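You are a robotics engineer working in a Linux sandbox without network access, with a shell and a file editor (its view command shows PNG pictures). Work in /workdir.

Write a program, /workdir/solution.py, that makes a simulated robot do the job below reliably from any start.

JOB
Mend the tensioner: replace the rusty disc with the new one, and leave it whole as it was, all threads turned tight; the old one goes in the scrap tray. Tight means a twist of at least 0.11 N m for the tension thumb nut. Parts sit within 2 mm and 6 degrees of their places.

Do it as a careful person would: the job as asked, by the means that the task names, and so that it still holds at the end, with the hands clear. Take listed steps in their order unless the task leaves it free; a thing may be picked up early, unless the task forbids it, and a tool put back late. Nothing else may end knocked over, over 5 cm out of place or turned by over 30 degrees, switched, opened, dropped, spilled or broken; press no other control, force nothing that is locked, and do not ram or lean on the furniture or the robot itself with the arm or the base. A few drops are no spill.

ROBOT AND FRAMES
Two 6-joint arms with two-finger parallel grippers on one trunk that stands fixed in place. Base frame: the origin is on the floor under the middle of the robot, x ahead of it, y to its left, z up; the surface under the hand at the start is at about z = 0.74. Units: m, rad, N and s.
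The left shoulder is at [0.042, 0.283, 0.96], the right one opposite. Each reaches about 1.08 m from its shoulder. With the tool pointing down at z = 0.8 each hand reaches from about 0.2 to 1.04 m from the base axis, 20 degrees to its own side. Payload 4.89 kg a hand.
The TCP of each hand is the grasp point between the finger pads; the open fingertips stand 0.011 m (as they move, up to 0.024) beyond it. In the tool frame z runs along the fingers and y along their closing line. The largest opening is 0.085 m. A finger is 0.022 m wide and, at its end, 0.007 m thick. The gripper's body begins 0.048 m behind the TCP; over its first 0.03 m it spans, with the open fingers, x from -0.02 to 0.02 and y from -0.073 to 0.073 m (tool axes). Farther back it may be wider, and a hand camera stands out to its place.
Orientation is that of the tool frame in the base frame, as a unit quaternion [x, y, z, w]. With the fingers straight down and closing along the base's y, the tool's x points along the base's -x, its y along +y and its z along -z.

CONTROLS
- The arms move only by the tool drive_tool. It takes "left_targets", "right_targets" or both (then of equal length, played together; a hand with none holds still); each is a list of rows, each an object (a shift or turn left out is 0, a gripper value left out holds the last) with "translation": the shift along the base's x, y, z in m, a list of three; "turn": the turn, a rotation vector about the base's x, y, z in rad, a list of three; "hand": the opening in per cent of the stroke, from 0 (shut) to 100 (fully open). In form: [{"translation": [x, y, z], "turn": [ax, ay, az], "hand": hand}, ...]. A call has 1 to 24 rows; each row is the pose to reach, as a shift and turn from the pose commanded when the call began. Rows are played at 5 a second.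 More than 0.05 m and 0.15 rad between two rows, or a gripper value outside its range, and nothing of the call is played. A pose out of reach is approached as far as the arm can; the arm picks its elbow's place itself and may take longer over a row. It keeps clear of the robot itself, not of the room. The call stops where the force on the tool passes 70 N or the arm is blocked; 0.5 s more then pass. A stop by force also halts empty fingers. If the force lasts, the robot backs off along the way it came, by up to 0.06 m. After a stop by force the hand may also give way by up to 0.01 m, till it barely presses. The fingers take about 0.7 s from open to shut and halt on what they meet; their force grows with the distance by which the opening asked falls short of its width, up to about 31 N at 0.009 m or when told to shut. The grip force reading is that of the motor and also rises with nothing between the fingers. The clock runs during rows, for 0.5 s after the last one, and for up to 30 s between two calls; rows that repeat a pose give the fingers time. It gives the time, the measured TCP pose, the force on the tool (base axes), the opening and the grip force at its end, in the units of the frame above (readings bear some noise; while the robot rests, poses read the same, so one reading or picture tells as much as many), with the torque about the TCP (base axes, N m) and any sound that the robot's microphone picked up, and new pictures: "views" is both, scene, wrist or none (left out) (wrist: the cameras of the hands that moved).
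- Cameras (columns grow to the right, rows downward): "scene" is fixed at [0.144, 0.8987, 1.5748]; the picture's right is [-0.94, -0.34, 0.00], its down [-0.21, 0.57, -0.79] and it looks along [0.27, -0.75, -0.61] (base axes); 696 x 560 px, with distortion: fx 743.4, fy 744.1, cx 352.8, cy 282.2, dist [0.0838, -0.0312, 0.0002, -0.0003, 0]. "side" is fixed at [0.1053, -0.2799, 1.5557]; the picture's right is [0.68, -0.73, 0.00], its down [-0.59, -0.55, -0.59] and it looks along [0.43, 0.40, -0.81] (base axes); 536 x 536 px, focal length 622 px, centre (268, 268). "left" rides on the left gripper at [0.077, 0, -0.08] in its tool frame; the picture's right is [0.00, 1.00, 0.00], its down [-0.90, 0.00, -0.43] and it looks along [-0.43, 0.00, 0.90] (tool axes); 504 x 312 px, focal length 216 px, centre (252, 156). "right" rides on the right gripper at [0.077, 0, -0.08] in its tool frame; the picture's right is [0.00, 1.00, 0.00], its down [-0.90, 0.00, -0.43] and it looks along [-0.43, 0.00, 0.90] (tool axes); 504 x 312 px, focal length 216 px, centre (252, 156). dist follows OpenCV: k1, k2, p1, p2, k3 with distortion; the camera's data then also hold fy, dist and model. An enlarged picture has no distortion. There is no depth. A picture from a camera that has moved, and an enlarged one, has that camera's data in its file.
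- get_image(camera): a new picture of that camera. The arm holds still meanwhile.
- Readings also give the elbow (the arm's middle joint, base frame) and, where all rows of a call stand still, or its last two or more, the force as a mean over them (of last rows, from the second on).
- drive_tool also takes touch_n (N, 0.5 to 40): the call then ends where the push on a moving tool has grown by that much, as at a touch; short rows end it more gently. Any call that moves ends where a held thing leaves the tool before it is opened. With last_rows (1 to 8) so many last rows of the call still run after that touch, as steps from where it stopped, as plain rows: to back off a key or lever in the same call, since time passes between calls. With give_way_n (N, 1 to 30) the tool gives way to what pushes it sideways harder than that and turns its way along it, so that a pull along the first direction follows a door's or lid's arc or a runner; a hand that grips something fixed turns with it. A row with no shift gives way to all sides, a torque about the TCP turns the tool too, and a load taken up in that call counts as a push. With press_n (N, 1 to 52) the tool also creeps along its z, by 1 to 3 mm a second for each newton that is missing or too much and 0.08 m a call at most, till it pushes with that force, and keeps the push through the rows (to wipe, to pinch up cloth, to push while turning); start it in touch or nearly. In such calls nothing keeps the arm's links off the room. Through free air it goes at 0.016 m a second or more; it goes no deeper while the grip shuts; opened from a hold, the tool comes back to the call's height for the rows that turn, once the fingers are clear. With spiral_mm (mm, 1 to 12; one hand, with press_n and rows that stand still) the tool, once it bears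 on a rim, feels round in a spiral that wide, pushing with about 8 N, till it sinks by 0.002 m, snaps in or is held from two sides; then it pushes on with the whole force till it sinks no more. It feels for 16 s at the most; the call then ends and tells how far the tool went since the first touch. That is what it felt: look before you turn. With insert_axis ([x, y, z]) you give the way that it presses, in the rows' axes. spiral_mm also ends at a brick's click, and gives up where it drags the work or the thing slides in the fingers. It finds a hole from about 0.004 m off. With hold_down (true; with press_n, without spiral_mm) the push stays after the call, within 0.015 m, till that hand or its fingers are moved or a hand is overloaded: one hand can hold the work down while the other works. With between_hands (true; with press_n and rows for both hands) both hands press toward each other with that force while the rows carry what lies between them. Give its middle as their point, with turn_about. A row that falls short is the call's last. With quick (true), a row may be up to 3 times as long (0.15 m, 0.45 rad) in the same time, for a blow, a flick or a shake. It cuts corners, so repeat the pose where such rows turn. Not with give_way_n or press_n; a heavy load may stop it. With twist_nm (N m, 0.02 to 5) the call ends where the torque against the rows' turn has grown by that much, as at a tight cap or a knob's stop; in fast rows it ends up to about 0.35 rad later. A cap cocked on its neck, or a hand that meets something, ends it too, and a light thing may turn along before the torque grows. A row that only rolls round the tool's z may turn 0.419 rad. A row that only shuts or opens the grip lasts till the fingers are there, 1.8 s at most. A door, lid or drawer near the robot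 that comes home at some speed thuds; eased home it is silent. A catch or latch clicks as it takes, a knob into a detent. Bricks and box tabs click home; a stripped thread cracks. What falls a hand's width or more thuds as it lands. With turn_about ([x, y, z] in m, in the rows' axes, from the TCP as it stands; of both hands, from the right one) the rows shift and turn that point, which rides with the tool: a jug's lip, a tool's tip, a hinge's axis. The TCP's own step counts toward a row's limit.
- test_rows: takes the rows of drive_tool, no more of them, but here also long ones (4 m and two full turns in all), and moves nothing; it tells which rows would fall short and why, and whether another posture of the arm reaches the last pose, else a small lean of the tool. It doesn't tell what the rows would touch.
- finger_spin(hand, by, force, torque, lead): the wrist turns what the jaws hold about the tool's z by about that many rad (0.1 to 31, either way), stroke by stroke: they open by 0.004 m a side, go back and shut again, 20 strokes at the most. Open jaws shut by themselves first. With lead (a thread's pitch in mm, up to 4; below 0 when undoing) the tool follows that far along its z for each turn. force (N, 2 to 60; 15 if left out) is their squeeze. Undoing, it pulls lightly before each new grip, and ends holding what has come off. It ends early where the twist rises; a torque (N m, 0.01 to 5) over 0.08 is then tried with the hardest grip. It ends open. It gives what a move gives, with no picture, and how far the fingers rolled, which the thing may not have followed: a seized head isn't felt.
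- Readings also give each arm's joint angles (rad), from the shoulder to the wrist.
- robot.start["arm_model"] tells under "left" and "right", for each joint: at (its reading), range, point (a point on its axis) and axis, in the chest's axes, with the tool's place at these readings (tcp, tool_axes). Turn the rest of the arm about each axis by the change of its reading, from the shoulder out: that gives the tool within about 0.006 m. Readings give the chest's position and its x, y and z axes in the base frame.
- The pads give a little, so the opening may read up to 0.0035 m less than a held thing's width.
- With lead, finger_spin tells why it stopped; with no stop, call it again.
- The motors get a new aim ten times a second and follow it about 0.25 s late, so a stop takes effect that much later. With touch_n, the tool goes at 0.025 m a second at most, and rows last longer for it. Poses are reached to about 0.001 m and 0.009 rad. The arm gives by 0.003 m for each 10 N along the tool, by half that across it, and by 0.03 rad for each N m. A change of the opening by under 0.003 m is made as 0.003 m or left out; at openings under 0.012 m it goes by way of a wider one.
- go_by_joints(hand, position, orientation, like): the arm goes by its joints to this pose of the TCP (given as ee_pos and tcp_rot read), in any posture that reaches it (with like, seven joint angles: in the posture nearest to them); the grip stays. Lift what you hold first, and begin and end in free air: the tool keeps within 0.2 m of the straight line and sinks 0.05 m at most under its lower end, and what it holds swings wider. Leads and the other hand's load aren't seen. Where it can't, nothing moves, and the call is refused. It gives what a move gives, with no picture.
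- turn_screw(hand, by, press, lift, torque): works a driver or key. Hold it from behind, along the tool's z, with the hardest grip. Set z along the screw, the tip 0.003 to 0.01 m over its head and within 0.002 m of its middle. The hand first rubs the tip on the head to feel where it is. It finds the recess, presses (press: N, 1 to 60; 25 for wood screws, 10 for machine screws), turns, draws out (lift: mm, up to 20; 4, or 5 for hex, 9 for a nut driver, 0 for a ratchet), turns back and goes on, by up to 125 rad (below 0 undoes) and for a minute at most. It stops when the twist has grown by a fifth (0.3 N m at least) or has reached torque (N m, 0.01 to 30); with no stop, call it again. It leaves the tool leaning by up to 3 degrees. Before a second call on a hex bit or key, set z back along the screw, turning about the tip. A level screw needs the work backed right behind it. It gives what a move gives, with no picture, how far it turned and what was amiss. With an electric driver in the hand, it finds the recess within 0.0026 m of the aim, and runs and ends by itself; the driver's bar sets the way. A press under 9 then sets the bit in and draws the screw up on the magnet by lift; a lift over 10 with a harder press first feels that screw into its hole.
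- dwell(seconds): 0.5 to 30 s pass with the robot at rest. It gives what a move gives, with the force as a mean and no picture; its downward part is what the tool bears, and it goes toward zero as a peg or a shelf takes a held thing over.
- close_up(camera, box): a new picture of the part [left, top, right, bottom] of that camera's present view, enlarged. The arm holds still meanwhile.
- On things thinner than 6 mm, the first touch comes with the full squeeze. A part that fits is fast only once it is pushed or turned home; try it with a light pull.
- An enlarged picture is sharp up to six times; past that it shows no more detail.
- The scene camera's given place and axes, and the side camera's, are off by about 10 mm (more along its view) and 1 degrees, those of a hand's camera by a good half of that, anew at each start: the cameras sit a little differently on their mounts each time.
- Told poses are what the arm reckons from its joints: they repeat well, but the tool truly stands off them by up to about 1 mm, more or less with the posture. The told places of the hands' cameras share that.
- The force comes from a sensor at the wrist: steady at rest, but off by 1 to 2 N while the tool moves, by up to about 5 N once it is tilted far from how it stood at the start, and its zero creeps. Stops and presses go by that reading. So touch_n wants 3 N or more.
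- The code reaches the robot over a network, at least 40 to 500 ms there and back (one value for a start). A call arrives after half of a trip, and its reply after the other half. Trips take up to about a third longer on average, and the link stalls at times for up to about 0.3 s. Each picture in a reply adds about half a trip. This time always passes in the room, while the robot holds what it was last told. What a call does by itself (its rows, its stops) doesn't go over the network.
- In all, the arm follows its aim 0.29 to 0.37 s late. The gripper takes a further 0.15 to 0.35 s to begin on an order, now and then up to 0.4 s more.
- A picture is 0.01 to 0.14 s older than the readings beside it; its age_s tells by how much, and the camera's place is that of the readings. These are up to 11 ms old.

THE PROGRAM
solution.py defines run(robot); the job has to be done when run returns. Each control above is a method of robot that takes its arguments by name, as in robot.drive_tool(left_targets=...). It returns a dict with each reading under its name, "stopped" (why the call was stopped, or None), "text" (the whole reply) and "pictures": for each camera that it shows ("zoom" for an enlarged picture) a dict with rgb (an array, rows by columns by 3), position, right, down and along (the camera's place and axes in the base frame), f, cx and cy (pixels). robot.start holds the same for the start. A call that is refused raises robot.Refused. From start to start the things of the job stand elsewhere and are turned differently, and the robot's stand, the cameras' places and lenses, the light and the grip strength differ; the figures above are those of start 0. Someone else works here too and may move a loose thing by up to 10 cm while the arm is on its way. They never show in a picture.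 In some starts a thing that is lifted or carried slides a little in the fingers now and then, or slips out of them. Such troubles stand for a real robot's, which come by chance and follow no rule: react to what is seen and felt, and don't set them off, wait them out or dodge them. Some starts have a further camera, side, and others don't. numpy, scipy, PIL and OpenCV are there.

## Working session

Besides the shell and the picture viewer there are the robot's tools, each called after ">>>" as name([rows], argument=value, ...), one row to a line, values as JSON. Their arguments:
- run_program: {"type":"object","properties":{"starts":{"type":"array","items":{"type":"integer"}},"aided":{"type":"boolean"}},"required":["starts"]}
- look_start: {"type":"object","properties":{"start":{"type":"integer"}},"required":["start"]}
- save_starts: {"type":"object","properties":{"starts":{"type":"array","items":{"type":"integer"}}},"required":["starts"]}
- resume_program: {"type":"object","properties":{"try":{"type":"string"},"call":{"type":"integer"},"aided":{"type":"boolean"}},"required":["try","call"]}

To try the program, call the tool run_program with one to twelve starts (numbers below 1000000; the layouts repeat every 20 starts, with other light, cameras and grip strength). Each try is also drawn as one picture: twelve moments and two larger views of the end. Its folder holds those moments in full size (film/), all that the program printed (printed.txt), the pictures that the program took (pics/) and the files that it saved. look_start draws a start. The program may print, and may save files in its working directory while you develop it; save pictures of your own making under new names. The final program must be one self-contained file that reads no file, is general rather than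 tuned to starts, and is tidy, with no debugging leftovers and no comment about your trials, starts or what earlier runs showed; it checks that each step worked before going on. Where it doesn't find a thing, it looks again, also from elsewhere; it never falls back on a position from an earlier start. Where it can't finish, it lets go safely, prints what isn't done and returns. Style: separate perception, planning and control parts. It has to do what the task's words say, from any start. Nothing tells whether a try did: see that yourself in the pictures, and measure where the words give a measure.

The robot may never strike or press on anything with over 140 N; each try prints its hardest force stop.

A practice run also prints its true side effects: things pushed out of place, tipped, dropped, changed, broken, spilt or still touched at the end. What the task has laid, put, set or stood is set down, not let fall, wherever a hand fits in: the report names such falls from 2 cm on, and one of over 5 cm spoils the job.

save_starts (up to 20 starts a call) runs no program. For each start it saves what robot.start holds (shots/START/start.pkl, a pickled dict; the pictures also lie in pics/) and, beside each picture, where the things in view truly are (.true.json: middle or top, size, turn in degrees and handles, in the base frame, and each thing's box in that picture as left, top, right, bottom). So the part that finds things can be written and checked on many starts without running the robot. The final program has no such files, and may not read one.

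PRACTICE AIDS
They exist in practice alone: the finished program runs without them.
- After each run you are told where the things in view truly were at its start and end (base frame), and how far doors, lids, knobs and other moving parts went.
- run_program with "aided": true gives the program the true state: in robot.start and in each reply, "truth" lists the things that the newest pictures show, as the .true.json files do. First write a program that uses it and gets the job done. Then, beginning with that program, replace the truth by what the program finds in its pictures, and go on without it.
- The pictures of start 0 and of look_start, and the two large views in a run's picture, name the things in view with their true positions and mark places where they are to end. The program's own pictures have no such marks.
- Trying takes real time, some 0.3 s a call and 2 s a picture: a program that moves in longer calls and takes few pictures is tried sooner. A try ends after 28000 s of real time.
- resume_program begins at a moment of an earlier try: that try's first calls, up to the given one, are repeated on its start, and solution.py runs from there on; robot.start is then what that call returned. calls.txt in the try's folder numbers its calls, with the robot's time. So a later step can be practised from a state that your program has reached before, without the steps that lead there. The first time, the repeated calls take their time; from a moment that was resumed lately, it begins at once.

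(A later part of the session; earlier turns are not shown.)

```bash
        rows = [{"translation": (shift * share).tolist(), "turn": (spin * share).tolist(), **jaws} for share in shares]
        stopped = self.drive(rows, **({"touch_n": touch} if touch else {}))
        reached = self.pose
        if not stopped:
            self.aim = Pose(pos + 0.3 * (reached.pos - pos), turn(*0.3 * rotvec(reached.rot @ rot.T)) @ rot)
        elif touch:
            self.aim = Pose(self.aim.pos + shift * ((reached.pos - self.aim.pos) @ shift) / (shift @ shift), rot)
        else:
            self.aim = reached
        self.check_hold()
        if stopped and not touch:
            raise Unfinished(f"the arm was stopped on its way: {stopped}")
        return bool(stopped)

    def rise_to(self, z):
        if self.aim.pos[2] < z - 0.002:
            self.move(at_height(self.aim.pos, z), step=0.02)

    def roll(self, angle, rise=0.0, pivot=None, **options):
        """Turn about the vertical, through the tool point or a pivot; returns why it stopped."""
        count = int(abs(angle) / (0.41 if pivot is None else 0.14)) + 1
        axis = -self.aim.rot[:, 2] if pivot is None else vec(z=1)
        shares = [k / count for k in range(1, count + 1)]
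        rows = [{"translation": (axis * rise * share).tolist(), "turn": (axis * angle * share).tolist()} for share in shares]
        if pivot is not None:
            options["turn_about"] = (pivot - self.aim.pos).tolist()
        stopped = self.drive(rows, **options)
        exact = not stopped and pivot is None
        self.aim = Pose(self.aim.pos + axis * rise, turn(*axis * angle) @ self.aim.rot) if exact else self.pose
        self.check_hold()
        return stopped

    def feel_for_hole(self):
        """Press down and circle until the held ring slips over the stud it bears on."""
        self.drive([{"translation": [0, 0, 0]}] * 3, press_n=10, spiral_mm=4, insert_axis=[0, 0, -1])
        self.aim = self.pose
        self.check_hold()

    def tighten(self, twist):
        """Turn a nut on, stroke by stroke; returns whether it took the twist."""
        self.held_width = None
        self.reply = self.robot.finger_spin(hand=self.side, by=14, lead=PITCH * 1000, force=20, torque=twist)
        self.aim = self.pose
        return "torque asked" in (self.reply["stopped"] or "")

    @staticmethod
    def percent(opening):
        return min(100.0, opening / 0.085 * 100)

    def open(self, opening):
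        self.held_width = None
        self.drive([{"hand": self.percent(opening)}])

    def grip(self, diameter):
        """Shut the jaws; returns whether they closed on something of that size."""
        self.drive([{"hand": 0}])
        fits = -0.003 < self.width - diameter < 0.0015
        self.held_width = self.width if fits else None
        return fits


# ======================================================================================
# The job
# ======================================================================================


class Repair:
    """The steps of the job, each checked before the next."""

    def __init__(self, robot):
        self.arm = Arm(robot, "left")
        self.idle_arm = Arm(robot, "right")
        self.post = self.block = self.tray = None
        self.pegs = {}
        self.depth = FINGERTIP
        self.strokes = 0

    def steps(self):
        stack = (SPRING, WASHER, UPPER_DISC)
        yield "find the tensioner, the new disc and the tray", self.survey
        yield "take the thumb nut off", lambda: self.carry(NUT, self.unscrew, self.park)
        for part in stack:
            yield f"take the {part.name} off", lambda part=part: self.carry(part, self.take_from_post, self.park)
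        yield "lay the rusty disc in the scrap tray", lambda: self.carry(RUSTY_DISC, self.take_from_post, self.scrap)
        for part in (NEW_DISC, *reversed(stack)):
            yield f"fit the {part.name}", lambda part=part: self.carry(part, self.take_from_peg, self.fit)
        yield "start the thumb nut on its thread", lambda: self.carry(NUT, self.take_from_peg, self.start_thread)
        yield "turn the thumb nut tight", self.screw_down

    # ---- finding things ----

    def seek(self, name, detect, lookouts):
        for lookout in lookouts:
            self.arm.rise_to(TRAVEL_Z)
            self.arm.move(lookout, DOWN)
            found = detect(self.arm.look())
            if found is not None:
                return found
        raise Unfinished(f"{name} was not found")

    def survey(self):
        self.idle_arm.move(RIGHT_REST)
        self.locate_post()
        self.block = self.seek("the peg block", find_block, LOOKOUTS)
        self.tray = self.seek("the scrap tray", find_tray, LOOKOUTS)
        for _ in range(3):
            view = self.locate_block()
            share, peg = max((steel_share(view, self.block, peg), peg) for peg in range(len(PEGS)))
            if share > 0.6:
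                self.pegs[NEW_DISC] = peg
                return
            self.block = self.seek("the peg block", find_block, lookouts_near(self.block.pos))
        raise Unfinished("the new disc was not found")

    def locate_post(self):
        """Calibrate the camera on the nuts, pick the post with the rusty disc and feel its height."""
        arm = self.arm
        for first in range(len(LOOKOUTS)):
            arm.mount = arm.told_mount
            nuts = self.seek("the tensioner", find_nut_pair, LOOKOUTS[first:])
            views = []
            for poses, margin in zip(calibration_poses(nuts.mean(axis=0)), (0.036, 0.02)):
                for pose in poses:
                    arm.move(pose.pos, pose.rot)
                    views.append(arm.look(np.r_[nuts, nuts - vec(z=0.04)], margin))
                arm.mount, nuts, quality = calibrate(views, arm.mount, nuts)
                if quality < 0.6 or abs(distance(*nuts) - POST_GAP) > 0.002:
                    break
            else:
                views[-1].camera = views[-1].tool.then(arm.mount)
                share, index = max((rust_share(views[-1], nut), index) for index, nut in enumerate(nuts))
                if share > 0.5:
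                    self.post = nuts[index]
                    arm.raise_level(self.feel_nut_top() - NUT_TOP)
                    return
        raise Unfinished("no post with a rusty disc was found")

    def feel_nut_top(self):
        arm = self.arm
        arm.move(at_height(self.post, TRAVEL_Z), DOWN, opening=0.008)
        lowest = at_height(self.post, NUT_TOP + FINGERTIP_NARROW - 0.02)
        heights = []
        for step in (0.003, 0.001, 0.001, 0.001):
            if not arm.move(lowest, step=step, touch=3):
                break
            heights.append(arm.pose.pos[2] - FINGERTIP_NARROW)
            arm.move(arm.aim.pos + vec(z=0.003))
            if len(heights) > 1 and abs(heights[-1] - heights[-2]) < 0.0012:
                return heights[-1]
        raise Unfinished("the top of the thumb nut was not felt")

    def free_pegs(self):
        return [peg for peg in range(len(PEGS)) if peg not in self.pegs.values()]

    def locate_block(self):
        """Measure the loose peg block from straight above; returns that view."""
        for _ in range(5):
            self.arm.rise_to(TRAVEL_Z)
            self.arm.move(overhead(self.block.pos), DOWN)
            view = self.arm.look(at_height(self.block.pos, BLOCK_TOP), 0.095)
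            rough = find_block(view)
            if rough is None:
                self.block = self.seek("the peg block", find_block, lookouts_near(self.block.pos))
                continue
            centred = distance(rough.pos, self.block.pos) < 0.015
            self.block, quality = fit_block(view, rough, self.free_pegs())
            if centred and quality > 0.5:
                return view
        raise Unfinished("the peg block could not be measured")

    def hover_over_peg(self, peg, opening=None):
        """Go over a peg and make sure that the block is still there; returns the peg's axis."""
        for _ in range(4):
            self.locate_block()
            axis = self.block.apply(PEGS[peg])
            self.arm.move(at_height(axis, PEG_HOVER_Z), pointing_down(peg_yaw(self.block)), opening)
            again, quality = fit_block(self.arm.look(at_height(axis, BOSS_TOP), 0.09), self.block, self.free_pegs())
            if quality > 0.3 and distance(again.apply(PEGS[peg]), axis) < 0.002:
                return axis
        raise Unfinished("the peg block does not stay put")

    def locate_tray(self):
        for _ in range(5):
            self.arm.rise_to(TRAVEL_Z)
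            self.arm.move(overhead(self.tray), DOWN)
            view = self.arm.look(self.tray, 0.095)
            tray = find_tray(view)
            if tray is not None and distance(tray, self.tray) < 0.015:
                self.tray = tray
                return view
            self.tray = self.seek("the scrap tray", find_tray, lookouts_near(self.tray)) if tray is None else tray
        raise Unfinished("the scrap tray could not be measured")

    def measure_grip(self, part):
        """See how the part lies in the fingers now."""
        for _ in range(3):
            view = self.arm.look(self.arm.pose.apply(vec(z=self.depth - 0.005)), 0.026)
            grip, quality = measure_held(view, part, self.depth)
            if quality > 0.58:
                self.depth = grip.pos[2]
                return grip
            self.arm.move(self.arm.aim.pos + vec(z=0.015))
        raise Unfinished(f"the {part.name} cannot be made out in the fingers")

    # ---- taking parts ----

    def carry(self, part, take, put):
        try:
            take(part)
            put(part)
        except Dropped:
            raise Unfinished(f"the {part.name} was dropped") from None

    def close_on(self, part, underside, depth):
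        """From above it, grip the part whose underside is at a point; returns whether it is held."""
        arm = self.arm
        arm.move(underside + vec(z=FINGERTIP + 0.022), opening=part.diameter + JAW_PLAY)
        blocked = arm.move(underside + vec(z=depth), step=0.005, touch=6)
        self.depth = arm.pose.pos[2] - underside[2]
        if not blocked and arm.grip(part.diameter):
            return True
        arm.open(part.diameter + JAW_PLAY)
        return False

    def grip_on_post(self, part):
        for lift in (0.0, 0.0008, -0.0008):
            self.arm.rise_to(TRAVEL_Z)
            self.arm.move(at_height(self.post, TRAVEL_Z), DOWN, part.diameter + JAW_PLAY)
            if self.close_on(part, at_height(self.post, part.seat), grip_depth(part, True) + lift):
                return
        raise Unfinished(f"the {part.name} could not be gripped on the post")

    def take_from_post(self, part):
        self.grip_on_post(part)
        self.arm.rise_to(TRAVEL_Z)

    def take_from_peg(self, part):
        for _ in range(3):
            axis = self.hover_over_peg(self.pegs[part], part.diameter + JAW_PLAY)
            held = self.close_on(part, at_height(axis, BOSS_TOP), grip_depth(part, False))
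            if held:
                del self.pegs[part]
            self.arm.rise_to(TRAVEL_Z)
            if held:
                return
        raise Unfinished(f"the {part.name} could not be gripped on its peg")

    def pull_is_resisted(self):
        start = self.arm.aim.pos
        resisted = self.arm.move(start + vec(z=0.005), step=0.001, touch=5)
        if resisted:
            self.arm.move(start)
        return resisted

    def regrip(self, wrist):
        """Let go of the nut, wind the wrist to an angle and take hold again."""
        self.arm.open(NUT.diameter + JAW_PLAY)
        self.arm.roll(wrist - self.arm.wrist)
        if not self.arm.grip(NUT.diameter):
            raise Unfinished("the thumb nut is not between the fingers")

    def unscrew(self, part):
        arm, stroke = self.arm, 2 * WRIST_LIMIT
        self.grip_on_post(part)
        for self.strokes in range(1, 13):
            self.regrip(-WRIST_LIMIT)
            arm.roll(stroke, rise=PITCH * stroke / (2 * np.pi))
            if not self.pull_is_resisted():
                arm.rise_to(TRAVEL_Z)
                arm.roll(-arm.wrist)
                return
        raise Unfinished("the thumb nut does not come off")

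    # ---- putting parts ----

    def lower(self, grip, axis, yaw, entry, rest):
        """Lower the held part along an axis, feeling from the height of entry down to rest.

        Returns the height that its underside reached.
        """
        above, below = (tool_for(grip, at_height(axis, z), yaw) for z in (entry + 0.004, rest))
        self.arm.move(above.pos, above.rot)
        for touch in (4, 6):
            if not self.arm.move(below.pos, step=0.003, touch=touch) or self.underside(grip) < rest + 0.004:
                break
        return self.underside(grip)

    def underside(self, grip):
        return self.arm.pose.apply(grip.pos)[2]

    def release(self, part):
        self.arm.open(part.diameter + JAW_PLAY)
        self.arm.rise_to(TRAVEL_Z)

    def park(self, part):
        peg = self.free_pegs()[0]
        for nudge in NUDGES:
            axis = self.hover_over_peg(peg)
            grip = self.measure_grip(part)
            rest = max(BOSS_TOP - 0.002, (BOSS_TOP + 0.001 if part is SPRING else BLOCK_TOP + 0.003) + FINGERTIP - grip.pos[2])
            if self.lower(grip, axis + nudge, peg_yaw(self.block), PIN_TOP, rest) < min(rest + 0.0045, PIN_TOP - 0.002):
                self.pegs[part] = peg
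                self.release(part)
                return
        raise Unfinished(f"the {part.name} does not go onto its peg")

    def scrap(self, part):
        arm = self.arm
        self.locate_tray()
        arm.move(at_height(self.tray, 0.80))
        arm.move(self.tray + vec(z=FINGERTIP - 0.004), step=0.003, touch=4)
        self.release(part)
        if not rusty_disc_in_tray(self.locate_tray(), self.tray):
            raise Dropped

    def hover_over_post(self, part):
        self.arm.rise_to(TRAVEL_Z)
        self.arm.move(at_height(self.post, TRAVEL_Z), DOWN)
        return self.measure_grip(part)

    def fit(self, part):
        for attempt, nudge in enumerate(NUDGES):
            grip = self.hover_over_post(part)
            rest = lowest_underside(part, grip)
            reached = self.lower(grip, self.post + nudge, 0, STUD_TOP, rest - 0.001)
            if attempt and reached > STUD_TOP - 0.004:
                self.arm.feel_for_hole()
                reached = self.underside(grip)
            if reached < rest + 0.0025:
                self.release(part)
                return
        raise Unfinished(f"the {part.name} does not go down the post")

    def start_thread(self, part):
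        arm = self.arm
        for nudge in NUDGES:
            self.hover_over_post(part)
            arm.roll(WRIST_LIMIT - arm.wrist)
            grip = self.measure_grip(part)
            axis = at_height(self.post + nudge, STUD_TOP)
            heading = -arm.aim.rot[:, 0]
            self.lower(grip, axis, np.arctan2(heading[1], heading[0]), STUD_TOP, STUD_TOP - 0.003)
            jammed = any(arm.roll(-WRIST_LIMIT, pivot=axis, press_n=5, twist_nm=0.08) for _ in range(2))
            if not jammed and self.pull_is_resisted():
                return
            if jammed:
                arm.roll(min(WRIST_LIMIT, WRIST_LIMIT - arm.wrist), pivot=axis)
            arm.rise_to(TRAVEL_Z)
            arm.roll(-arm.wrist)
        raise Unfinished("the thumb nut does not take the thread")

    def screw_down(self):
        arm, stroke = self.arm, 2 * WRIST_LIMIT
        arm.open(NUT.diameter + JAW_PLAY)
        arm.rise_to(TRAVEL_Z - 0.015)
        arm.roll(-arm.wrist)
        arm.move(at_height(self.post, TRAVEL_Z - 0.015), DOWN)
        arm.move(at_height(self.post, STUD_TOP - PITCH + grip_depth(NUT, True)))
        for _ in range(self.strokes - 3):
            self.regrip(WRIST_LIMIT)
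            if arm.roll(-stroke, rise=-PITCH * stroke / (2 * np.pi), twist_nm=0.1):
                break
        self.regrip(0)
        tight = any(arm.tighten(TIGHT_TWIST) for _ in range(4))
        arm.open(NUT.diameter + JAW_PLAY)
        arm.rise_to(TRAVEL_Z)
        arm.roll(-arm.wrist)
        if not tight:
            raise Unfinished("the thumb nut does not get tight")
        if abs(self.feel_nut_top() - NUT_TOP) > 0.0015:
            raise Unfinished("the post is not as high as it was")

    def withdraw(self):
        """Set down whatever is still held and take the hand away."""
        arm = self.arm
        if arm.held_width:
            arm.held_width = None
            arm.move(at_height(arm.aim.pos, TABLE_Z + FINGERTIP - 0.003), step=0.005, touch=4)
            arm.open(arm.width + JAW_PLAY)
        arm.rise_to(TRAVEL_Z + 0.05)
        arm.roll(-arm.wrist)
        arm.move(LOOKOUTS[0], DOWN, 0.085)


def run(robot):
    repair = Repair(robot)
    steps = list(repair.steps())
    done = 0
    try:
        for _, step in steps:
            step()
            done += 1
        print("The tensioner is mended and the rusty disc lies in the scrap tray.")
    except (Unfinished, robot.Refused) as problem:
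        print(f"Stopped: {problem}. Not done: {'; '.join(name for name, _ in steps[done:])}.")
    try:
        repair.withdraw()
    except (Unfinished, robot.Refused) as problem:
        print(f"The hand could not be taken clear: {problem}.")
E
cat > dev/hooks.py <<'E'


# ---------------- development hooks ----------------
import pickle as _pk, sys as _sys, traceback as _tb, time as _time
_LOG=[]
def _log(*a):
    _LOG.append(' '.join(str(x) for x in a))
def _fmt(x):
    if isinstance(x,Pose): return f"({(x.pos*1000).round(1).tolist()} r{np.degrees(rotvec(x.rot)).round(1).tolist()})"
    if isinstance(x,np.ndarray): return str((x*1000).round(1).tolist())
    if isinstance(x,(tuple,list)): return '['+' '.join(map(_fmt,x))+']'
    if isinstance(x,(float,np.floating)): return f"{x:.4f}"
    if isinstance(x,Part): return x.name
    if isinstance(x,View): return 'view'
    return str(x)[:60]
class _Rec:
    def __init__(s,r): s.r=r; s.start=r.start; s.Refused=r.Refused; s.calls=[]; s.ev=[]
    def __getattr__(s,name):
        def f(**kw):
            rep=getattr(s.r,name)(**kw)
            lite={k:v for k,v in rep.items() if k!='pictures'}; lite['pictures']={c:{k:v for k,v in p.items() if k!='rgb'} for c,p in rep.get('pictures',{}).items()}
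            s.calls.append((name,kw,lite))
            extra=[x for x in rep['text'].split('\n') if x.strip() and not x.startswith(('left_','right_','chest','t:','left joints','right joints','stopped','picture','zoom'))]
            opts={k:v for k,v in kw.items() if not k.endswith('targets') and k not in('box','camera','hand')}
            _log(f"  #{len(s.calls)} {name[:6]} t{rep.get('t')} {rep.get('left_ee_pos')} j{(rep.get('left_joint angles') or [0])[-1]} w{rep.get('left_gripper_width')} F{rep.get('left_force')} T{(rep.get('left_torque') or [0])[-1]}",opts or '',(rep.get('stopped') or '')[:160],[e[:200] for e in extra] or '')
            return rep
        return f
def _trace(f,name):
    def g(*a,**k):
        try: r=f(*a,**k)
        except Exception as e:
            _log('*',name,'raised',repr(e)); raise
        _log('*',name,*[_fmt(x) for x in a if isinstance(x,Part)],'->',_fmt(r)); return r
    return g
for _n in TRACED_FUNCS:
    if _n in globals(): globals()[_n]=_trace(globals()[_n],_n)
for _n in TRACED_METHODS:
    if hasattr(Repair,_n): setattr(Repair,_n,_trace(getattr(Repair,_n),_n))
_run=run
def run(robot):
    rec=_Rec(robot); t=_time.time()
    try: _run(rec)
    except Exception: print(_tb.format_exc()[-1200:])
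    finally:
        open('log.txt','w').write('\n'.join(_LOG)+'\n')
        _pk.dump(({**robot.start,'pictures':{'left':robot.start['pictures']['left'],'right':robot.start['pictures']['right']}},rec.calls),open('rec.pkl','wb'))
        print('calls',len(rec.calls),'sim',rec.calls[-1][2].get('t'),'real',round(_time.time()-t))
E
cat > dev/build.py <<'E'
import sys
s=open('/workdir/dev/prog.py').read()
if 'final' not in sys.argv:
    s+='''
TRACED_FUNCS='find_nut_pair calibrate rust_share find_tray rusty_disc_in_tray find_block fit_block steel_share measure_held'.split()
TRACED_METHODS='feel_nut_top close_on lower pull_is_resisted park fit scrap start_thread screw_down unscrew take_from_post take_from_peg'.split()
'''
    for f in sys.argv[1:]: s+='\n'+open(f).read()
    s+=open('/workdir/dev/hooks.py').read()
open('/workdir/solution.py','w').write(s)
E
python3 dev/build.py && python3 -c "import solution" && cat > dev/g.py <<'E'
import sys,glob,pickle,numpy as np,cv2
sys.path.insert(0,'/workdir/dev')
import prog
from prog import *
from pk import load
from mont import mont
np.set_printoptions(precision=3,suppress=True,linewidth=200)
s_,c_=0.43,np.sqrt(1-0.43**2)
MR=np.array([[0,1,0],[-c_,0,-s_],[-s_,0,c_]]).T
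NOM=Pose(vec(0.077,0,-0.08),MR)
MOUNTS=pickle.load(open('/workdir/dev/mounts.pkl','rb'))
def view(f,mount=NOM):
    d=load(f); p=d['pic']
    v=View(p,Pose(np.array(d['pos']),Arm.camera_pose(p).rot@MR.T),mount); v.rgb=p['rgb']; v.truth=d['truth']; v.name=f.split('start')[-1][:-4]; v.width=d['width']
    return v
def cview(f):
    s=int(f.split('start')[-1].split('/')[0]); return view(f,Pose(*MOUNTS[s][:2]))
def draw(v,*pts,scale=2,gamma=0.7,text=None):
    im=((v.rgb[:,:,::-1]/255.)**gamma*255).astype(np.uint8); im=cv2.resize(im,None,fx=scale,fy=scale,interpolation=cv2.INTER_CUBIC)
    for P,c in zip(pts,[(0,255,0),(0,0,255),(255,0,0),(0,255,255)]*5):
        for p in np.reshape(P,(-1,2)):
            if np.all(np.abs(p)<5000): cv2.circle(im,tuple(int(x) for x in ((p+0.5)*scale-0.5)*16),int(12*max(1,scale/1.5)),c,-1,cv2.LINE_AA,4)
    cv2.putText(im,getattr(v,'name','')+' '+(text or ''),(3,14),0,0.5,(0,255,255),1)
    return im
def T(v,name): return [t for t in v.truth if t['name']==name and ('centre' in t or 'top' in t)]
E
cat > /tmp/a.py <<'E'
import sys,time; sys.path.insert(0,'/workdir/dev')
from g import *
for s in range(1,11):
    d=glob.glob(f'/workdir/runs/0[01][07]_start{s}')[0]
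    v=view(d+'/v000_over.pkl'); N=find_nut_pair(v); c=cview(d+'/v000_over.pkl'); b=find_block(c)
    V=[view(f) for f in sorted(glob.glob(d+'/v00*_cal.pkl')+glob.glob(d+'/v00*_rust.pkl'))]
    t=time.time(); m,P,q=calibrate([x for x in V if x.tool.pos[2]>0.9],NOM,N); m1=m
    m,P,q2=calibrate(V,m,P); V[-1].camera=V[-1].tool.then(m)
    print(s,'pair',N[:,:2].ravel(),'cal',((m1.pos-m.pos)*1000).round(1),((m.pos-MOUNTS[s][0])*1000).round(2),round(q,2),round(q2,2),round(time.time()-t,1),'rust',[round(rust_share(V[-1],p),2) for p in P],'tray',find_tray(c)[:2],'block',b.pos[:2],np.degrees(rotvec(b.rot)[2]).round())
    for f in sorted(glob.glob(d+'/v*_block*.pkl'))[::2]:
        v=cview(f); r=find_block(v); b,q=fit_block(v,r,[0,1,2,3] if 'v008' in f or 'block0' in f else [])
        print('    ',v.name,((b.pos-r.pos)*1000).round(1),np.degrees(rotvec(b.rot)[2]).round(),round(q,2),[round(steel_share(v,b,k),2) for k in range(5)],round(unevenness(v,at_height(b.apply(NO_PEG),BOSS_TOP)),2),round(unevenness(v,at_height(b.apply(-NO_PEG),BOSS_TOP)),2))
for f in sorted(glob.glob('runs/007*/v*_tray*.pkl')):
    v=cview(f); t=find_tray(v); print(v.name,t,T(v,'scrap tray')[0]['top'],rusty_disc_in_tray(v,t))
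E
python3 /tmp/a.py | sed 's/np.float64//g'
```

```text
1 pair [ 0.553  0.01   0.553 -0.059] cal [-0.6  1.   0.3] [-0. -0.  0.] 0.78 0.82 2.8 rust [(0.93), (0.0)] tray [ 0.448 -0.09 ] block [0.475 0.177] -91.0
     1/v009_block0 [0.  0.1 0. ] -91.0 0.92 [(0.0), (0.0), (0.0), (0.0), (1.0)] 0.57 1.92
     1/v017_block [ 0.   0.4 -0.1] -91.0 0.99 [(0.8), (0.0), (0.0), (0.0), (1.0)] 0.59 1.98
     1/v027_block [-0.   0.1 -0.2] -91.0 0.99 [(0.9), (0.2), (0.0), (0.0), (1.0)] 0.61 1.93
     1/v044_block [ 0.   0.1 -0.1] -91.0 0.99 [(0.83), (0.2), (0.0), (1.0), (0.0)] 0.58 1.33
2 pair [ 0.553 -0.003  0.571 -0.069] cal [2.6 0.  1.9] [-0.   -0.13 -0.15] 0.41 0.44 3.2 rust [(0.0), (0.0)] tray [ 0.595 -0.133] block [0.586 0.264] -95.0
     2/v009_block0 [-0.1  0.1 -0.3] -95.0 0.9 [(0.0), (0.0), (0.0), (0.0), (1.0)] 0.27 1.71
     2/v017_block [-0.2  0.2 -0.3] -95.0 0.99 [(0.68), (0.0), (0.0), (0.0), (1.0)] 0.26 1.73
     2/v027_block [-0.2  0.1 -0. ] -96.0 0.99 [(0.73), (0.12), (0.0), (0.0), (1.0)] 0.26 1.79
     2/v044_block [-0.   0.1 -0.1] -95.0 0.98 [(0.7), (0.13), (0.0), (1.0), (0.0)] 0.26 1.1
3 pair [ 0.57   0.012  0.57  -0.056] cal [ 0.2 -1.9  0.7] [-0.  0.  0.] 0.87 0.9 2.7 rust [(1.0), (0.0)] tray [ 0.535 -0.22 ] block [0.536 0.209] -90.0
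     3/v008_block [-0.4  0.2 -0.1] -90.0 0.9 [(0.0), (0.0), (0.0), (0.0), (1.0)] 0.4 1.75
     3/v018_block [-0.5 -0.   0.2] -90.0 0.99 [(0.0), (0.0), (1.0), (0.0), (0.0)] 0.41 1.28
4 pair [ 0.569  0.066  0.569 -0.001] cal [-0.7 -1.   0.3] [-0.01  0.    0.01] 0.88 0.87 2.6 rust [(0.88), (0.0)] tray [ 0.448 -0.033] block [0.483 0.233] -73.0
     4/v008_block [ 0.2  0.  -0.1] -73.0 0.86 [(0.0), (0.0), (0.0), (0.0), (1.0)] 0.49 1.73
     4/v018_block [-0.1  0.1 -0.2] -73.0 0.98 [(0.0), (0.0), (1.0), (0.0), (0.0)] 0.49 1.2
5 pair [ 0.557  0.064  0.563 -0.006] cal [-0.9 -2.4  0.4] [0.01 0.01 0.  ] 0.86 0.87 3.0 rust [(1.0), (0.0)] tray [ 0.553 -0.149] block [0.456 0.229] -117.0
     5/v008_block [-0.1  0.1 -0.1] -116.0 0.88 [(0.0), (0.0), (0.0), (0.0), (1.0)] 0.34 1.82
     5/v018_block [-0.1  0.1 -0. ] -116.0 0.96 [(0.0), (0.0), (1.0), (0.0), (0.0)] 0.32 1.12
6 pair [ 0.568  0.06   0.567 -0.008] cal [-0.1  1.9  0.5] [-0.01 -0.01  0.  ] 0.89 0.9 3.4 rust [(1.0), (0.0)] tray [ 0.471 -0.158] block [0.474 0.196] -105.0
     6/v008_block [ 0.1  0.  -0.5] -105.0 0.9 [(0.0), (0.0), (0.0), (0.0), (1.0)] 0.39 1.75
     6/v018_block [ 0.2  0.  -0.4] -104.0 0.98 [(0.0), (0.0), (1.0), (0.0), (0.0)] 0.37 1.09
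7 pair [ 0.563  0.015  0.558 -0.051] cal [ 0.4 -0.4  1. ] [-0.    0.01  0.  ] 0.86 0.89 3.6 rust [(1.0), (0.0)] tray [ 0.594 -0.179] block [0.556 0.182] -94.0
     7/v008_block [-0.1  0.1 -0.1] -94.0 0.88 [(0.0), (0.0), (0.0), (0.0), (1.0)] 0.59 1.73
     7/v018_block [ 0.   0.1 -0.2] -93.0 0.99 [(0.0), (0.0), (1.0), (0.0), (0.0)] 0.59 1.28
8 pair [ 0.565  0.064  0.565 -0.001] cal [-0.4 -0.1  1.2] [0.   0.01 0.  ] 0.87 0.9 3.3 rust [(0.87), (0.0)] tray [ 0.593 -0.166] block [0.554 0.247] -102.0
     8/v008_block [-0.1  0.1  0. ] -102.0 0.9 [(0.0), (0.0), (0.0), (0.0), (1.0)] 0.52 2.06
     8/v018_block [-0.1  0.2  0.1] -102.0 0.99 [(0.0), (0.0), (1.0), (0.0), (0.0)] 0.53 1.25
9 pair [ 0.562  0.062  0.559 -0.005] cal [0.6 1.4 1.2] [ 0.01 -0.    0.01] 0.86 0.87 3.5 rust [(1.0), (0.0)] tray [ 0.543 -0.159] block [0.457 0.215] -61.0
     9/v008_block [0.  0.1 0.3] -61.0 0.89 [(0.0), (0.0), (0.0), (0.0), (1.0)] 0.31 1.91
     9/v018_block [-0.   0.1 -0.2] -61.0 0.97 [(0.0), (0.0), (1.0), (0.0), (0.0)] 0.29 1.3
10 pair [ 0.568  0.063  0.569 -0.004] cal [-0.9  1.2  0.5] [-0.01 -0.01  0.  ] 0.86 0.89 3.2 rust [(1.0), (0.0)] tray [ 0.421 -0.027] block [0.625 0.25 ] -56.0
     10/v008_block [ 0.1  0.2 -0.1] -55.0 0.89 [(0.0), (0.0), (0.0), (0.0), (1.0)] 0.34 1.87
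     10/v018_block [-0.2  0.2  0.4] -55.0 0.99 [(0.0), (0.0), (1.0), (0.0), (0.0)] 0.33 1.21
1/v033_tray [ 0.448 -0.091  0.744] [0.448, -0.09, 0.744] False
1/v035_trayfull [ 0.448 -0.09   0.744] [0.448, -0.09, 0.744] True
2/v033_tray [ 0.598 -0.136  0.744] [0.599, -0.136, 0.744] False
2/v035_trayfull [ 0.599 -0.135  0.744] [0.599, -0.136, 0.744] True
```

```bash
cd /workdir && ls && ls dev runs && wc -l dev/prog.py && sed -n 1,420p dev/prog.py
```

```text
dev
pics
runs
shots
solution.py
start0
dev:
__pycache__
aided.py
build.py
g.py
h.py
hooks.py
lib.py
m1.png
m2.png
m3.png
mont.py
mounts.pkl
per.py
pk.py
prog.py

runs:
002_start0
003_start0
004_start0
005_start0
006_start0
007_start1
007_start2
008_start3
009_start4
010_start10
010_start3
010_start4
010_start5
010_start6
010_start7
010_start8
010_start9
972 dev/prog.py
"""Mend the tensioner: swap its rusty disc for the new one.

The left arm takes the faulty post apart, parks the sound parts on the peg block, lays the
rusty disc in the scrap tray, rebuilds the post with the new disc and tightens the thumb nut.
All places come from the hand camera, whose mounting is first calibrated on the two nuts.

Lengths are in metres unless marked mm. Heights refer to a bench top at TABLE_Z; the arm
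feels the real level and makes up for the difference.
"""

import itertools
from dataclasses import dataclass

import cv2
import numpy as np
from scipy.optimize import least_squares
from scipy.spatial.transform import Rotation

# ======================================================================================
# What the things look like
# ======================================================================================

TABLE_Z = 0.74
POST_GAP = 0.068
STUD_TOP = 0.8155
NUT_TOP = 0.823
PITCH = 0.001
TIGHT_TWIST = 0.18
NUT_PROFILE = ((11.8, 0), (13, -1.2), (13, -12.8), (11.8, -14))  # radius, height in mm

BLOCK_SIZE = np.array([0.1396, 0.0917])
BLOCK_TOP = 0.7508
BOSS_RADIUS = 0.008
BOSS_TOP = 0.762
PIN_TOP = 0.770
PEGS = np.array([(-45, -24, 0), (0, 24, 0), (0, -24, 0), (45, 24, 0), (45, -24, 0)]) / 1000
NO_PEG = np.array([-45, 24, 0]) / 1000

TRAY_SIZE = np.array([0.110, 0.085])
TRAY_FLOOR = 0.744


@dataclass(frozen=True)
class Part:
    """A ring-shaped part, standing the way it does on the post."""

    name: str
    diameter: float
    seat: float  # height of its underside on the post
    ledge: float  # height down to which the fingertips can go beside it on the post
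    edges: tuple  # circles seen on it in the hand: radius and height in mm, visible side


DOME_EDGES = ((4.1, 4.6, "all"), (15, 2.7, "both"), (15, 0, "near"))
NUT = Part("thumb nut", 0.026, 0.809, 0.800, ((4.05, 14, "all"), (13, 12.8, "far"), (13, 1, "near")))
SPRING = Part("spring", 0.016, 0.791, 0.7924, ((3.6, 18, "all"), (8, 18, "both"), (8, 0, "near")))
WASHER = Part("washer", 0.024, 0.785, 0.7858, ((4.13, 6, "all"), (12, 6, "both"), (12, 0.9, "near")))
UPPER_DISC = Part("upper disc", 0.030, 0.7805, 0.7800, ((4.13, 4.5, "all"), (15, 4.5, "both"), (15, 1.9, "near")))
RUSTY_DISC = Part("rusty disc", 0.030, 0.776, 0.768, ((4.1, 4.6, "all"), (15, 2.4, "far"), (15, 0, "near")))
NEW_DISC = Part("new disc", 0.030, 0.776, 0.768, DOME_EDGES)


class Unfinished(Exception):
    """The job cannot go on."""


class Dropped(Exception):
    """The part has left the fingers."""


# ======================================================================================
# Geometry
# ======================================================================================


def vec(x=0.0, y=0.0, z=0.0):
    return np.array([x, y, z], float)


def at_height(point, z):
    return vec(point[0], point[1], z)


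def turn(x=0.0, y=0.0, z=0.0):
    """The matrix of a rotation vector."""
    return Rotation.from_rotvec([x, y, z]).as_matrix()


def rotvec(matrix):
    return Rotation.from_matrix(matrix).as_rotvec()


def distance(a, b):
    """Level distance between two points."""
    return np.linalg.norm((a - b)[:2])


UPRIGHT = np.eye(3)
DOWN = turn(y=np.pi)


@dataclass
class Pose:
    pos: np.ndarray
    rot: np.ndarray

    def apply(self, points):
        return points @ self.rot.T + self.pos

    def undo(self, points):
        return (points - self.pos) @ self.rot

    def then(self, inner):
        return Pose(self.apply(inner.pos), self.rot @ inner.rot)

    def inverse(self):
        return Pose(-self.pos @ self.rot, self.rot.T)


# Outlines are arrays of strokes: a point on an edge and a second one a little way along it.


def ring(radius, z, count=60):
    angle = np.linspace(0, 2 * np.pi, count, endpoint=False)[:, None] + [0, 0.01]
    return np.stack([radius * np.cos(angle), radius * np.sin(angle), np.full_like(angle, z)], -1)


def rectangle(size, z, count=24):
    run = np.linspace(-0.46, 0.46, count)[:, None] + [0, 0.001]
    side = np.full_like(run, 0.5)
    edges = ((run, -side), (side, run), (-run, side), (-side, -run))
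    return np.concatenate([np.stack([a * size[0], b * size[1], np.full_like(run, z)], -1) for a, b in edges])


def lathe(profile):
    return np.concatenate([ring(radius / 1000, z / 1000) for radius, z in profile])


def grid(half, step):
    ticks = np.arange(-half, half + step / 2, step)
    return np.array(list(itertools.product(ticks, ticks, [0.0])))


# ======================================================================================
# Perception: pictures and edge fitting
# ======================================================================================


class View:
    """A picture of the hand camera with the poses from which it was taken."""

    def __init__(self, picture, tool, mount):
        self.tool = tool
        self.camera = tool.then(mount)
        self.size = np.array(picture["rgb"].shape[1::-1])
        self.focal = picture["f"]
        self.centre = np.array([picture["cx"], picture["cy"]]) - 0.5
        self.lab = cv2.cvtColor(picture["rgb"].astype(np.float32) / 255, cv2.COLOR_RGB2Lab)
        soft = cv2.GaussianBlur(self.lab * np.float32([1, 2, 2]), (0, 0), 0.9)
        self.gradient = [cv2.Sobel(soft, -1, dx, 1 - dx, scale=0.125) for dx in (1, 0)]

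    def project(self, points, mount=None):
        local = (self.tool.then(mount) if mount else self.camera).undo(points)
        return self.centre + self.focal * local[..., :2] / np.maximum(local[..., 2:], 1e-3)

    def inside(self, pixels, margin=1):
        return np.all((pixels >= margin) & (pixels <= self.size - 1 - margin), axis=-1)

    def colour(self, points):
        return sample(self.lab, self.project(points))

    def change(self, pixels, normals):
        """The colour's rate of change across edges."""
        return sum(sample(slope, pixels) * normals[..., k, None] for k, slope in enumerate(self.gradient))


class TopDown:
    """A view redrawn as a map of one level plane."""

    def __init__(self, view, z, step=0.001, centre=vec(0.58, 0.05), half=0.45):
        self.step = step
        self.origin = at_height(centre, z) - vec(half, half)
        cells = np.arange(int(2 * half / step))
        pixels = view.project(self.point(np.stack(np.meshgrid(cells, cells), -1)))
        self.lab = sample(view.lab, pixels)
        self.seen = view.inside(pixels)

    def point(self, cells):
        return self.origin + np.insert(np.multiply(cells, self.step), 2, 0.0, axis=-1)

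    def blobs(self, mask, narrowest):
        """Yield the middle, side lengths and heading of each patch, with its holes filled."""
        mask = cv2.morphologyEx((mask & self.seen).astype(np.uint8), cv2.MORPH_CLOSE, self.brush(0.003))
        for hole in cv2.findContours(mask, cv2.RETR_LIST, cv2.CHAIN_APPROX_SIMPLE)[0]:
            if cv2.contourArea(hole) * self.step**2 < 0.011**2:
                cv2.fillPoly(mask, [hole], 1)
        mask = cv2.morphologyEx(mask, cv2.MORPH_OPEN, self.brush(narrowest))
        for contour in cv2.findContours(mask, cv2.RETR_EXTERNAL, cv2.CHAIN_APPROX_SIMPLE)[0]:
            middle, sides, angle = cv2.minAreaRect(contour)
            yield self.point(middle), np.sort(sides)[::-1] * self.step, np.radians(angle + 90 * (sides[0] < sides[1]))

    def brush(self, diameter):
        return cv2.getStructuringElement(cv2.MORPH_ELLIPSE, (int(diameter / self.step) | 1,) * 2)


def sample(image, pixels):
    table = pixels.reshape(-1, pixels.shape[-2], 2).astype(np.float32)
    return cv2.remap(image, table, None, cv2.INTER_LINEAR).reshape(*pixels.shape[:-1], -1)


def tint(lab):
    """Redness and yellowness, independent of the brightness."""
    return np.moveaxis(lab[..., 1:] / (lab[..., :1] + 16), -1, 0)


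def is_wood(lab):
    red, yellow = tint(lab)
    return (yellow > 0.16) & (red > -0.02) & (red < 0.9 * yellow)


def is_rust(lab):
    red, yellow = tint(lab)
    return (red > 0.11) & (red < 0.5) & (yellow > 0.14) & (yellow < 2.3 * red)


def is_brass(lab):
    red, yellow = tint(lab)
    return (yellow > 0.35) & (red < 0.25 * yellow)


def is_red(lab):
    red, yellow = tint(lab)
    return (red > 0.45) & (red > 1.15 * yellow)


def normals_of(pixels):
    along = pixels[..., 1, :] - pixels[..., 0, :]
    return along[..., ::-1] * [1, -1] / np.linalg.norm(along, axis=-1, keepdims=True)


def silhouette(view, strokes, pose):
    """The strokes of a convex thing that lie on its outline in the view."""
    pixels = view.project(pose.apply(strokes[:, 0])).astype(np.float32)
    hull = cv2.convexHull(pixels)
    return strokes[[cv2.pointPolygonTest(hull, pixel, True) < 0.05 for pixel in pixels.tolist()]]


def sweep(view, strokes, shifts, dark=False):
    """The score and the shift that lays the strokes best on edges (of a dark thing)."""
    change = view.change(view.project(strokes[:, 0] + shifts[:, None]), normals_of(view.project(strokes)))
    strength = np.maximum(-change[..., 0], 0) if dark else np.linalg.norm(change, axis=-1)
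    score = np.mean(strength / (strength + 2.5), axis=1)
    return score.max(), shifts[score.argmax()]


def snap(view, pixels, reach):
    """For each stroke: the nearest strong edge across it, its normal and its weight."""
    normals = normals_of(pixels)
    steps = np.arange(-reach, reach + 0.25, 0.5)
    line = pixels[:, :1] + steps[:, None] * normals[:, None]
    strength = np.linalg.norm(view.change(line, normals[:, None]), axis=-1)
    inner = strength[:, 1:-1]
    peak = (inner >= strength[:, :-2]) & (inner > strength[:, 2:])
    best = np.argmax(peak * np.sqrt(inner) * (1 - 0.6 * np.abs(steps[1:-1]) / reach), axis=1) + 1
    before, top, after = (strength[np.arange(len(best)), best + k] for k in (-1, 0, 1))
    shift = steps[best] + np.clip(0.25 * (after - before) / np.maximum(2 * top - before - after, 1e-6), -0.5, 0.5)
    weight = peak.any(axis=1) * view.inside(pixels[:, 0], reach) * top**2 / (top**2 + 1.5**2)
    return pixels[:, 0] + shift[:, None] * normals, normals, weight


def fit_edges(views, model, guess, spread, reaches=(4, 3, 2.5, 2)):
    """Fit model(params), the strokes' pixels in each view, to the edges near them.

    Returns the parameters and the share of the strokes that found an edge.
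    """
    guess, spread = np.array(guess, float), np.array(spread, float)
    params = guess.copy()
    for reach in reaches:
        found = [snap(view, pixels, reach) for view, pixels in zip(views, model(params))]
        edges, normals, weight = map(np.concatenate, zip(*found))

        def misfit(trial):
            return np.sum((np.concatenate(model(trial))[:, 0] - edges) * normals, axis=1)

        slope = np.stack([misfit(params + step / 1000) - misfit(params) for step in np.diag(spread)], 1) * 1000
        for _ in range(5):
            error = misfit(params)
            pull = slope.T * weight / (1 + (4 * error / reach) ** 2) / 0.6**2
            params -= spread * np.linalg.solve(pull @ slope + np.eye(len(guess)), pull @ error + (params - guess) / spread)
    return params, np.mean(weight * (np.abs(misfit(params)) < 1.2))


# ======================================================================================
# Perception: the things of the job
# ======================================================================================


def find_nut_pair(view):
    """Rough tops of two dark knobs, a post gap apart and with brass under them, or None."""
    top = TopDown(view, NUT_TOP - 0.005)
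    light = cv2.GaussianBlur(top.lab[..., 0], (0, 0), 1.0) / np.percentile(view.lab[..., 0], 70)
    knobs = []
    for darkness in (0.45, 0.6, 0.75):
        for middle, sides, _ in top.blobs(light < darkness, 0.018):
            if np.all(sides < [0.05, 0.036]) and all(distance(middle, knob) > 0.012 for knob in knobs):
                knobs.append(at_height(middle, NUT_TOP))

    def brass_under(knob):
        _, yellow = tint(view.colour(at_height(knob, WASHER.seat + 0.004) + grid(0.016, 0.001)))
        return np.percentile(yellow, 95) - np.median(tint(view.lab)[1])

    pairs = [pair for pair in itertools.combinations(knobs, 2) if abs(distance(*pair) - POST_GAP) < 0.012]
    score, pair = max(((min(map(brass_under, pair)), pair) for pair in pairs), key=lambda item: item[0], default=(0, None))
    return np.array(pair) if score > 0.15 else None


def spot_nut(view, guess):
    """Where the top of a nut seems to be, searching round a guess and along the line of sight."""
    strokes = silhouette(view, lathe(NUT_PROFILE), Pose(guess, UPRIGHT)) + guess
    ray = (view.camera.pos - guess) / (view.camera.pos - guess)[2]
    shifts = grid(0.022, 0.0008)
    trials = [(*sweep(view, strokes + ray * rise, shifts, dark=True), rise) for rise in np.arange(-0.024, 0.025, 0.004)]
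    _, shift, rise = max(trials, key=lambda trial: trial[0])
    return guess + shift + ray * rise


def calibrate(views, mount, nuts):
    """Solve for the camera's mount and both nuts' tops at once; also returns the fit's quality."""

    def unpack(params):
        return Pose(mount.pos + params[:3], turn(*params[3:6]) @ mount.rot), np.insert(params[6:].reshape(2, 2), 2, NUT_TOP, axis=1)

    def centre_misfit(params):
        trial, tops = unpack(params)
        errors = [view.project(tops + middle, trial) - seen for view, seen in zip(views, centres)]
        return np.r_[np.ravel(errors) / 2, (params - guess) / spread]

    def model(params):
        trial, tops = unpack(params)
        return [view.project(np.concatenate([a + tops[0], b + tops[1]]), trial) for view, (a, b) in zip(views, outlines)]

    guess = np.r_[np.zeros(6), nuts[:, :2].ravel()]
    spread = np.repeat([0.01, 0.015, 0.02], [3, 3, 4])
    middle = vec(z=-0.007)
    for view in views:
        view.camera = view.tool.then(mount)
    centres = [view.project(np.array([spot_nut(view, nut) for nut in nuts]) + middle) for view in views]
    rough = least_squares(centre_misfit, guess, loss="soft_l1", x_scale=spread).x
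    outlines = [[silhouette(view, lathe(NUT_PROFILE), Pose(nut, UPRIGHT)) for nut in nuts] for view in views]
    params, quality = fit_edges(views, model, rough, spread, (6, 5, 4, 3, 2.5))
    return (*unpack(params), quality)


def rust_share(view, post):
    """How much of the lower disc's rim on a post is rust brown."""
    rim = ring(RUSTY_DISC.diameter / 2, 0.0013)[:, 0]
    toward = at_height(view.camera.pos - post, 0)
    facing = rim @ toward > 0.7 * np.linalg.norm(toward) * RUSTY_DISC.diameter / 2
    return is_rust(view.colour(rim[facing] + at_height(post, RUSTY_DISC.seat))).mean()


def find_tray(view):
    """The middle of the scrap tray's floor, or None."""
    top = TopDown(view, 0.758, 0.0015)
    for middle, sides, _ in top.blobs(is_red(top.lab), 0.004):
        if np.all(np.abs(sides - TRAY_SIZE) < 0.016):
            return at_height(middle, TRAY_FLOOR)
    return None


def rusty_disc_in_tray(view, tray):
    top = TopDown(view, TRAY_FLOOR + 0.003, centre=tray, half=0.055)
    return any(np.all(np.abs(sides - RUSTY_DISC.diameter) < 0.007) for _, sides, _ in top.blobs(is_rust(top.lab), 0.016))


def find_block(view):
    """The rough pose of the peg block, or None."""
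    top = TopDown(view, BLOCK_TOP, 0.0015)
    for middle, sides, heading in top.blobs(is_wood(top.lab), 0.004):
        if np.all(np.abs(sides - BLOCK_SIZE) < 0.014):
            ways = [Pose(at_height(middle, 0), turn(z=yaw)) for yaw in (heading, heading + np.pi)]
            return min(ways, key=lambda way: unevenness(view, at_height(way.apply(NO_PEG), BOSS_TOP)))
    return None


def unevenness(view, point):
    patch = view.project(point + grid(0.011, 0.0007))
    return np.mean([np.linalg.norm(sample(slope, patch), axis=-1) for slope in view.gradient])


def fit_block(view, block, free_pegs):
    """Refine the block's pose on its outline and bare bosses; also returns the fit's quality."""
    bosses = [ring(BOSS_RADIUS, BOSS_TOP, 24) + PEGS[peg] for peg in free_pegs]
    strokes = np.concatenate([rectangle(BLOCK_SIZE, BLOCK_TOP), *bosses])

    def pose(params):
        return Pose(block.pos + params[:3], turn(z=params[3]) @ block.rot)

    params, quality = fit_edges([view], lambda p: [view.project(pose(p).apply(strokes))], np.zeros(4), [0.002, 0.002, 0.0007, 0.03])
    return pose(params), quality


def steel_share(view, block, peg):
    """How much of a disc's face over a peg is not wood."""
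    return 1 - is_wood(view.colour(block.apply(ring(0.0115, BOSS_TOP + 0.003)[:, 0] + PEGS[peg]))).mean()


def held_strokes(part):
    """The part's edges that the hand camera sees between the fingers."""
    arcs = []
    for radius, z, side in part.edges:
        circle = ring(radius / 1000, z / 1000, 40 if side == "all" else 72)
        x, y = circle[:, 0, :2].T / (radius / 1000)
        free = np.abs(y) < 0.85
        arcs.append(circle if side == "all" else circle[free & {"near": x < 0, "far": x > 0, "both": True}[side]])
    return np.concatenate(arcs)


def measure_held(view, part, depth):
    """The pose of the held part's underside in the tool frame, and the fit's quality."""
```

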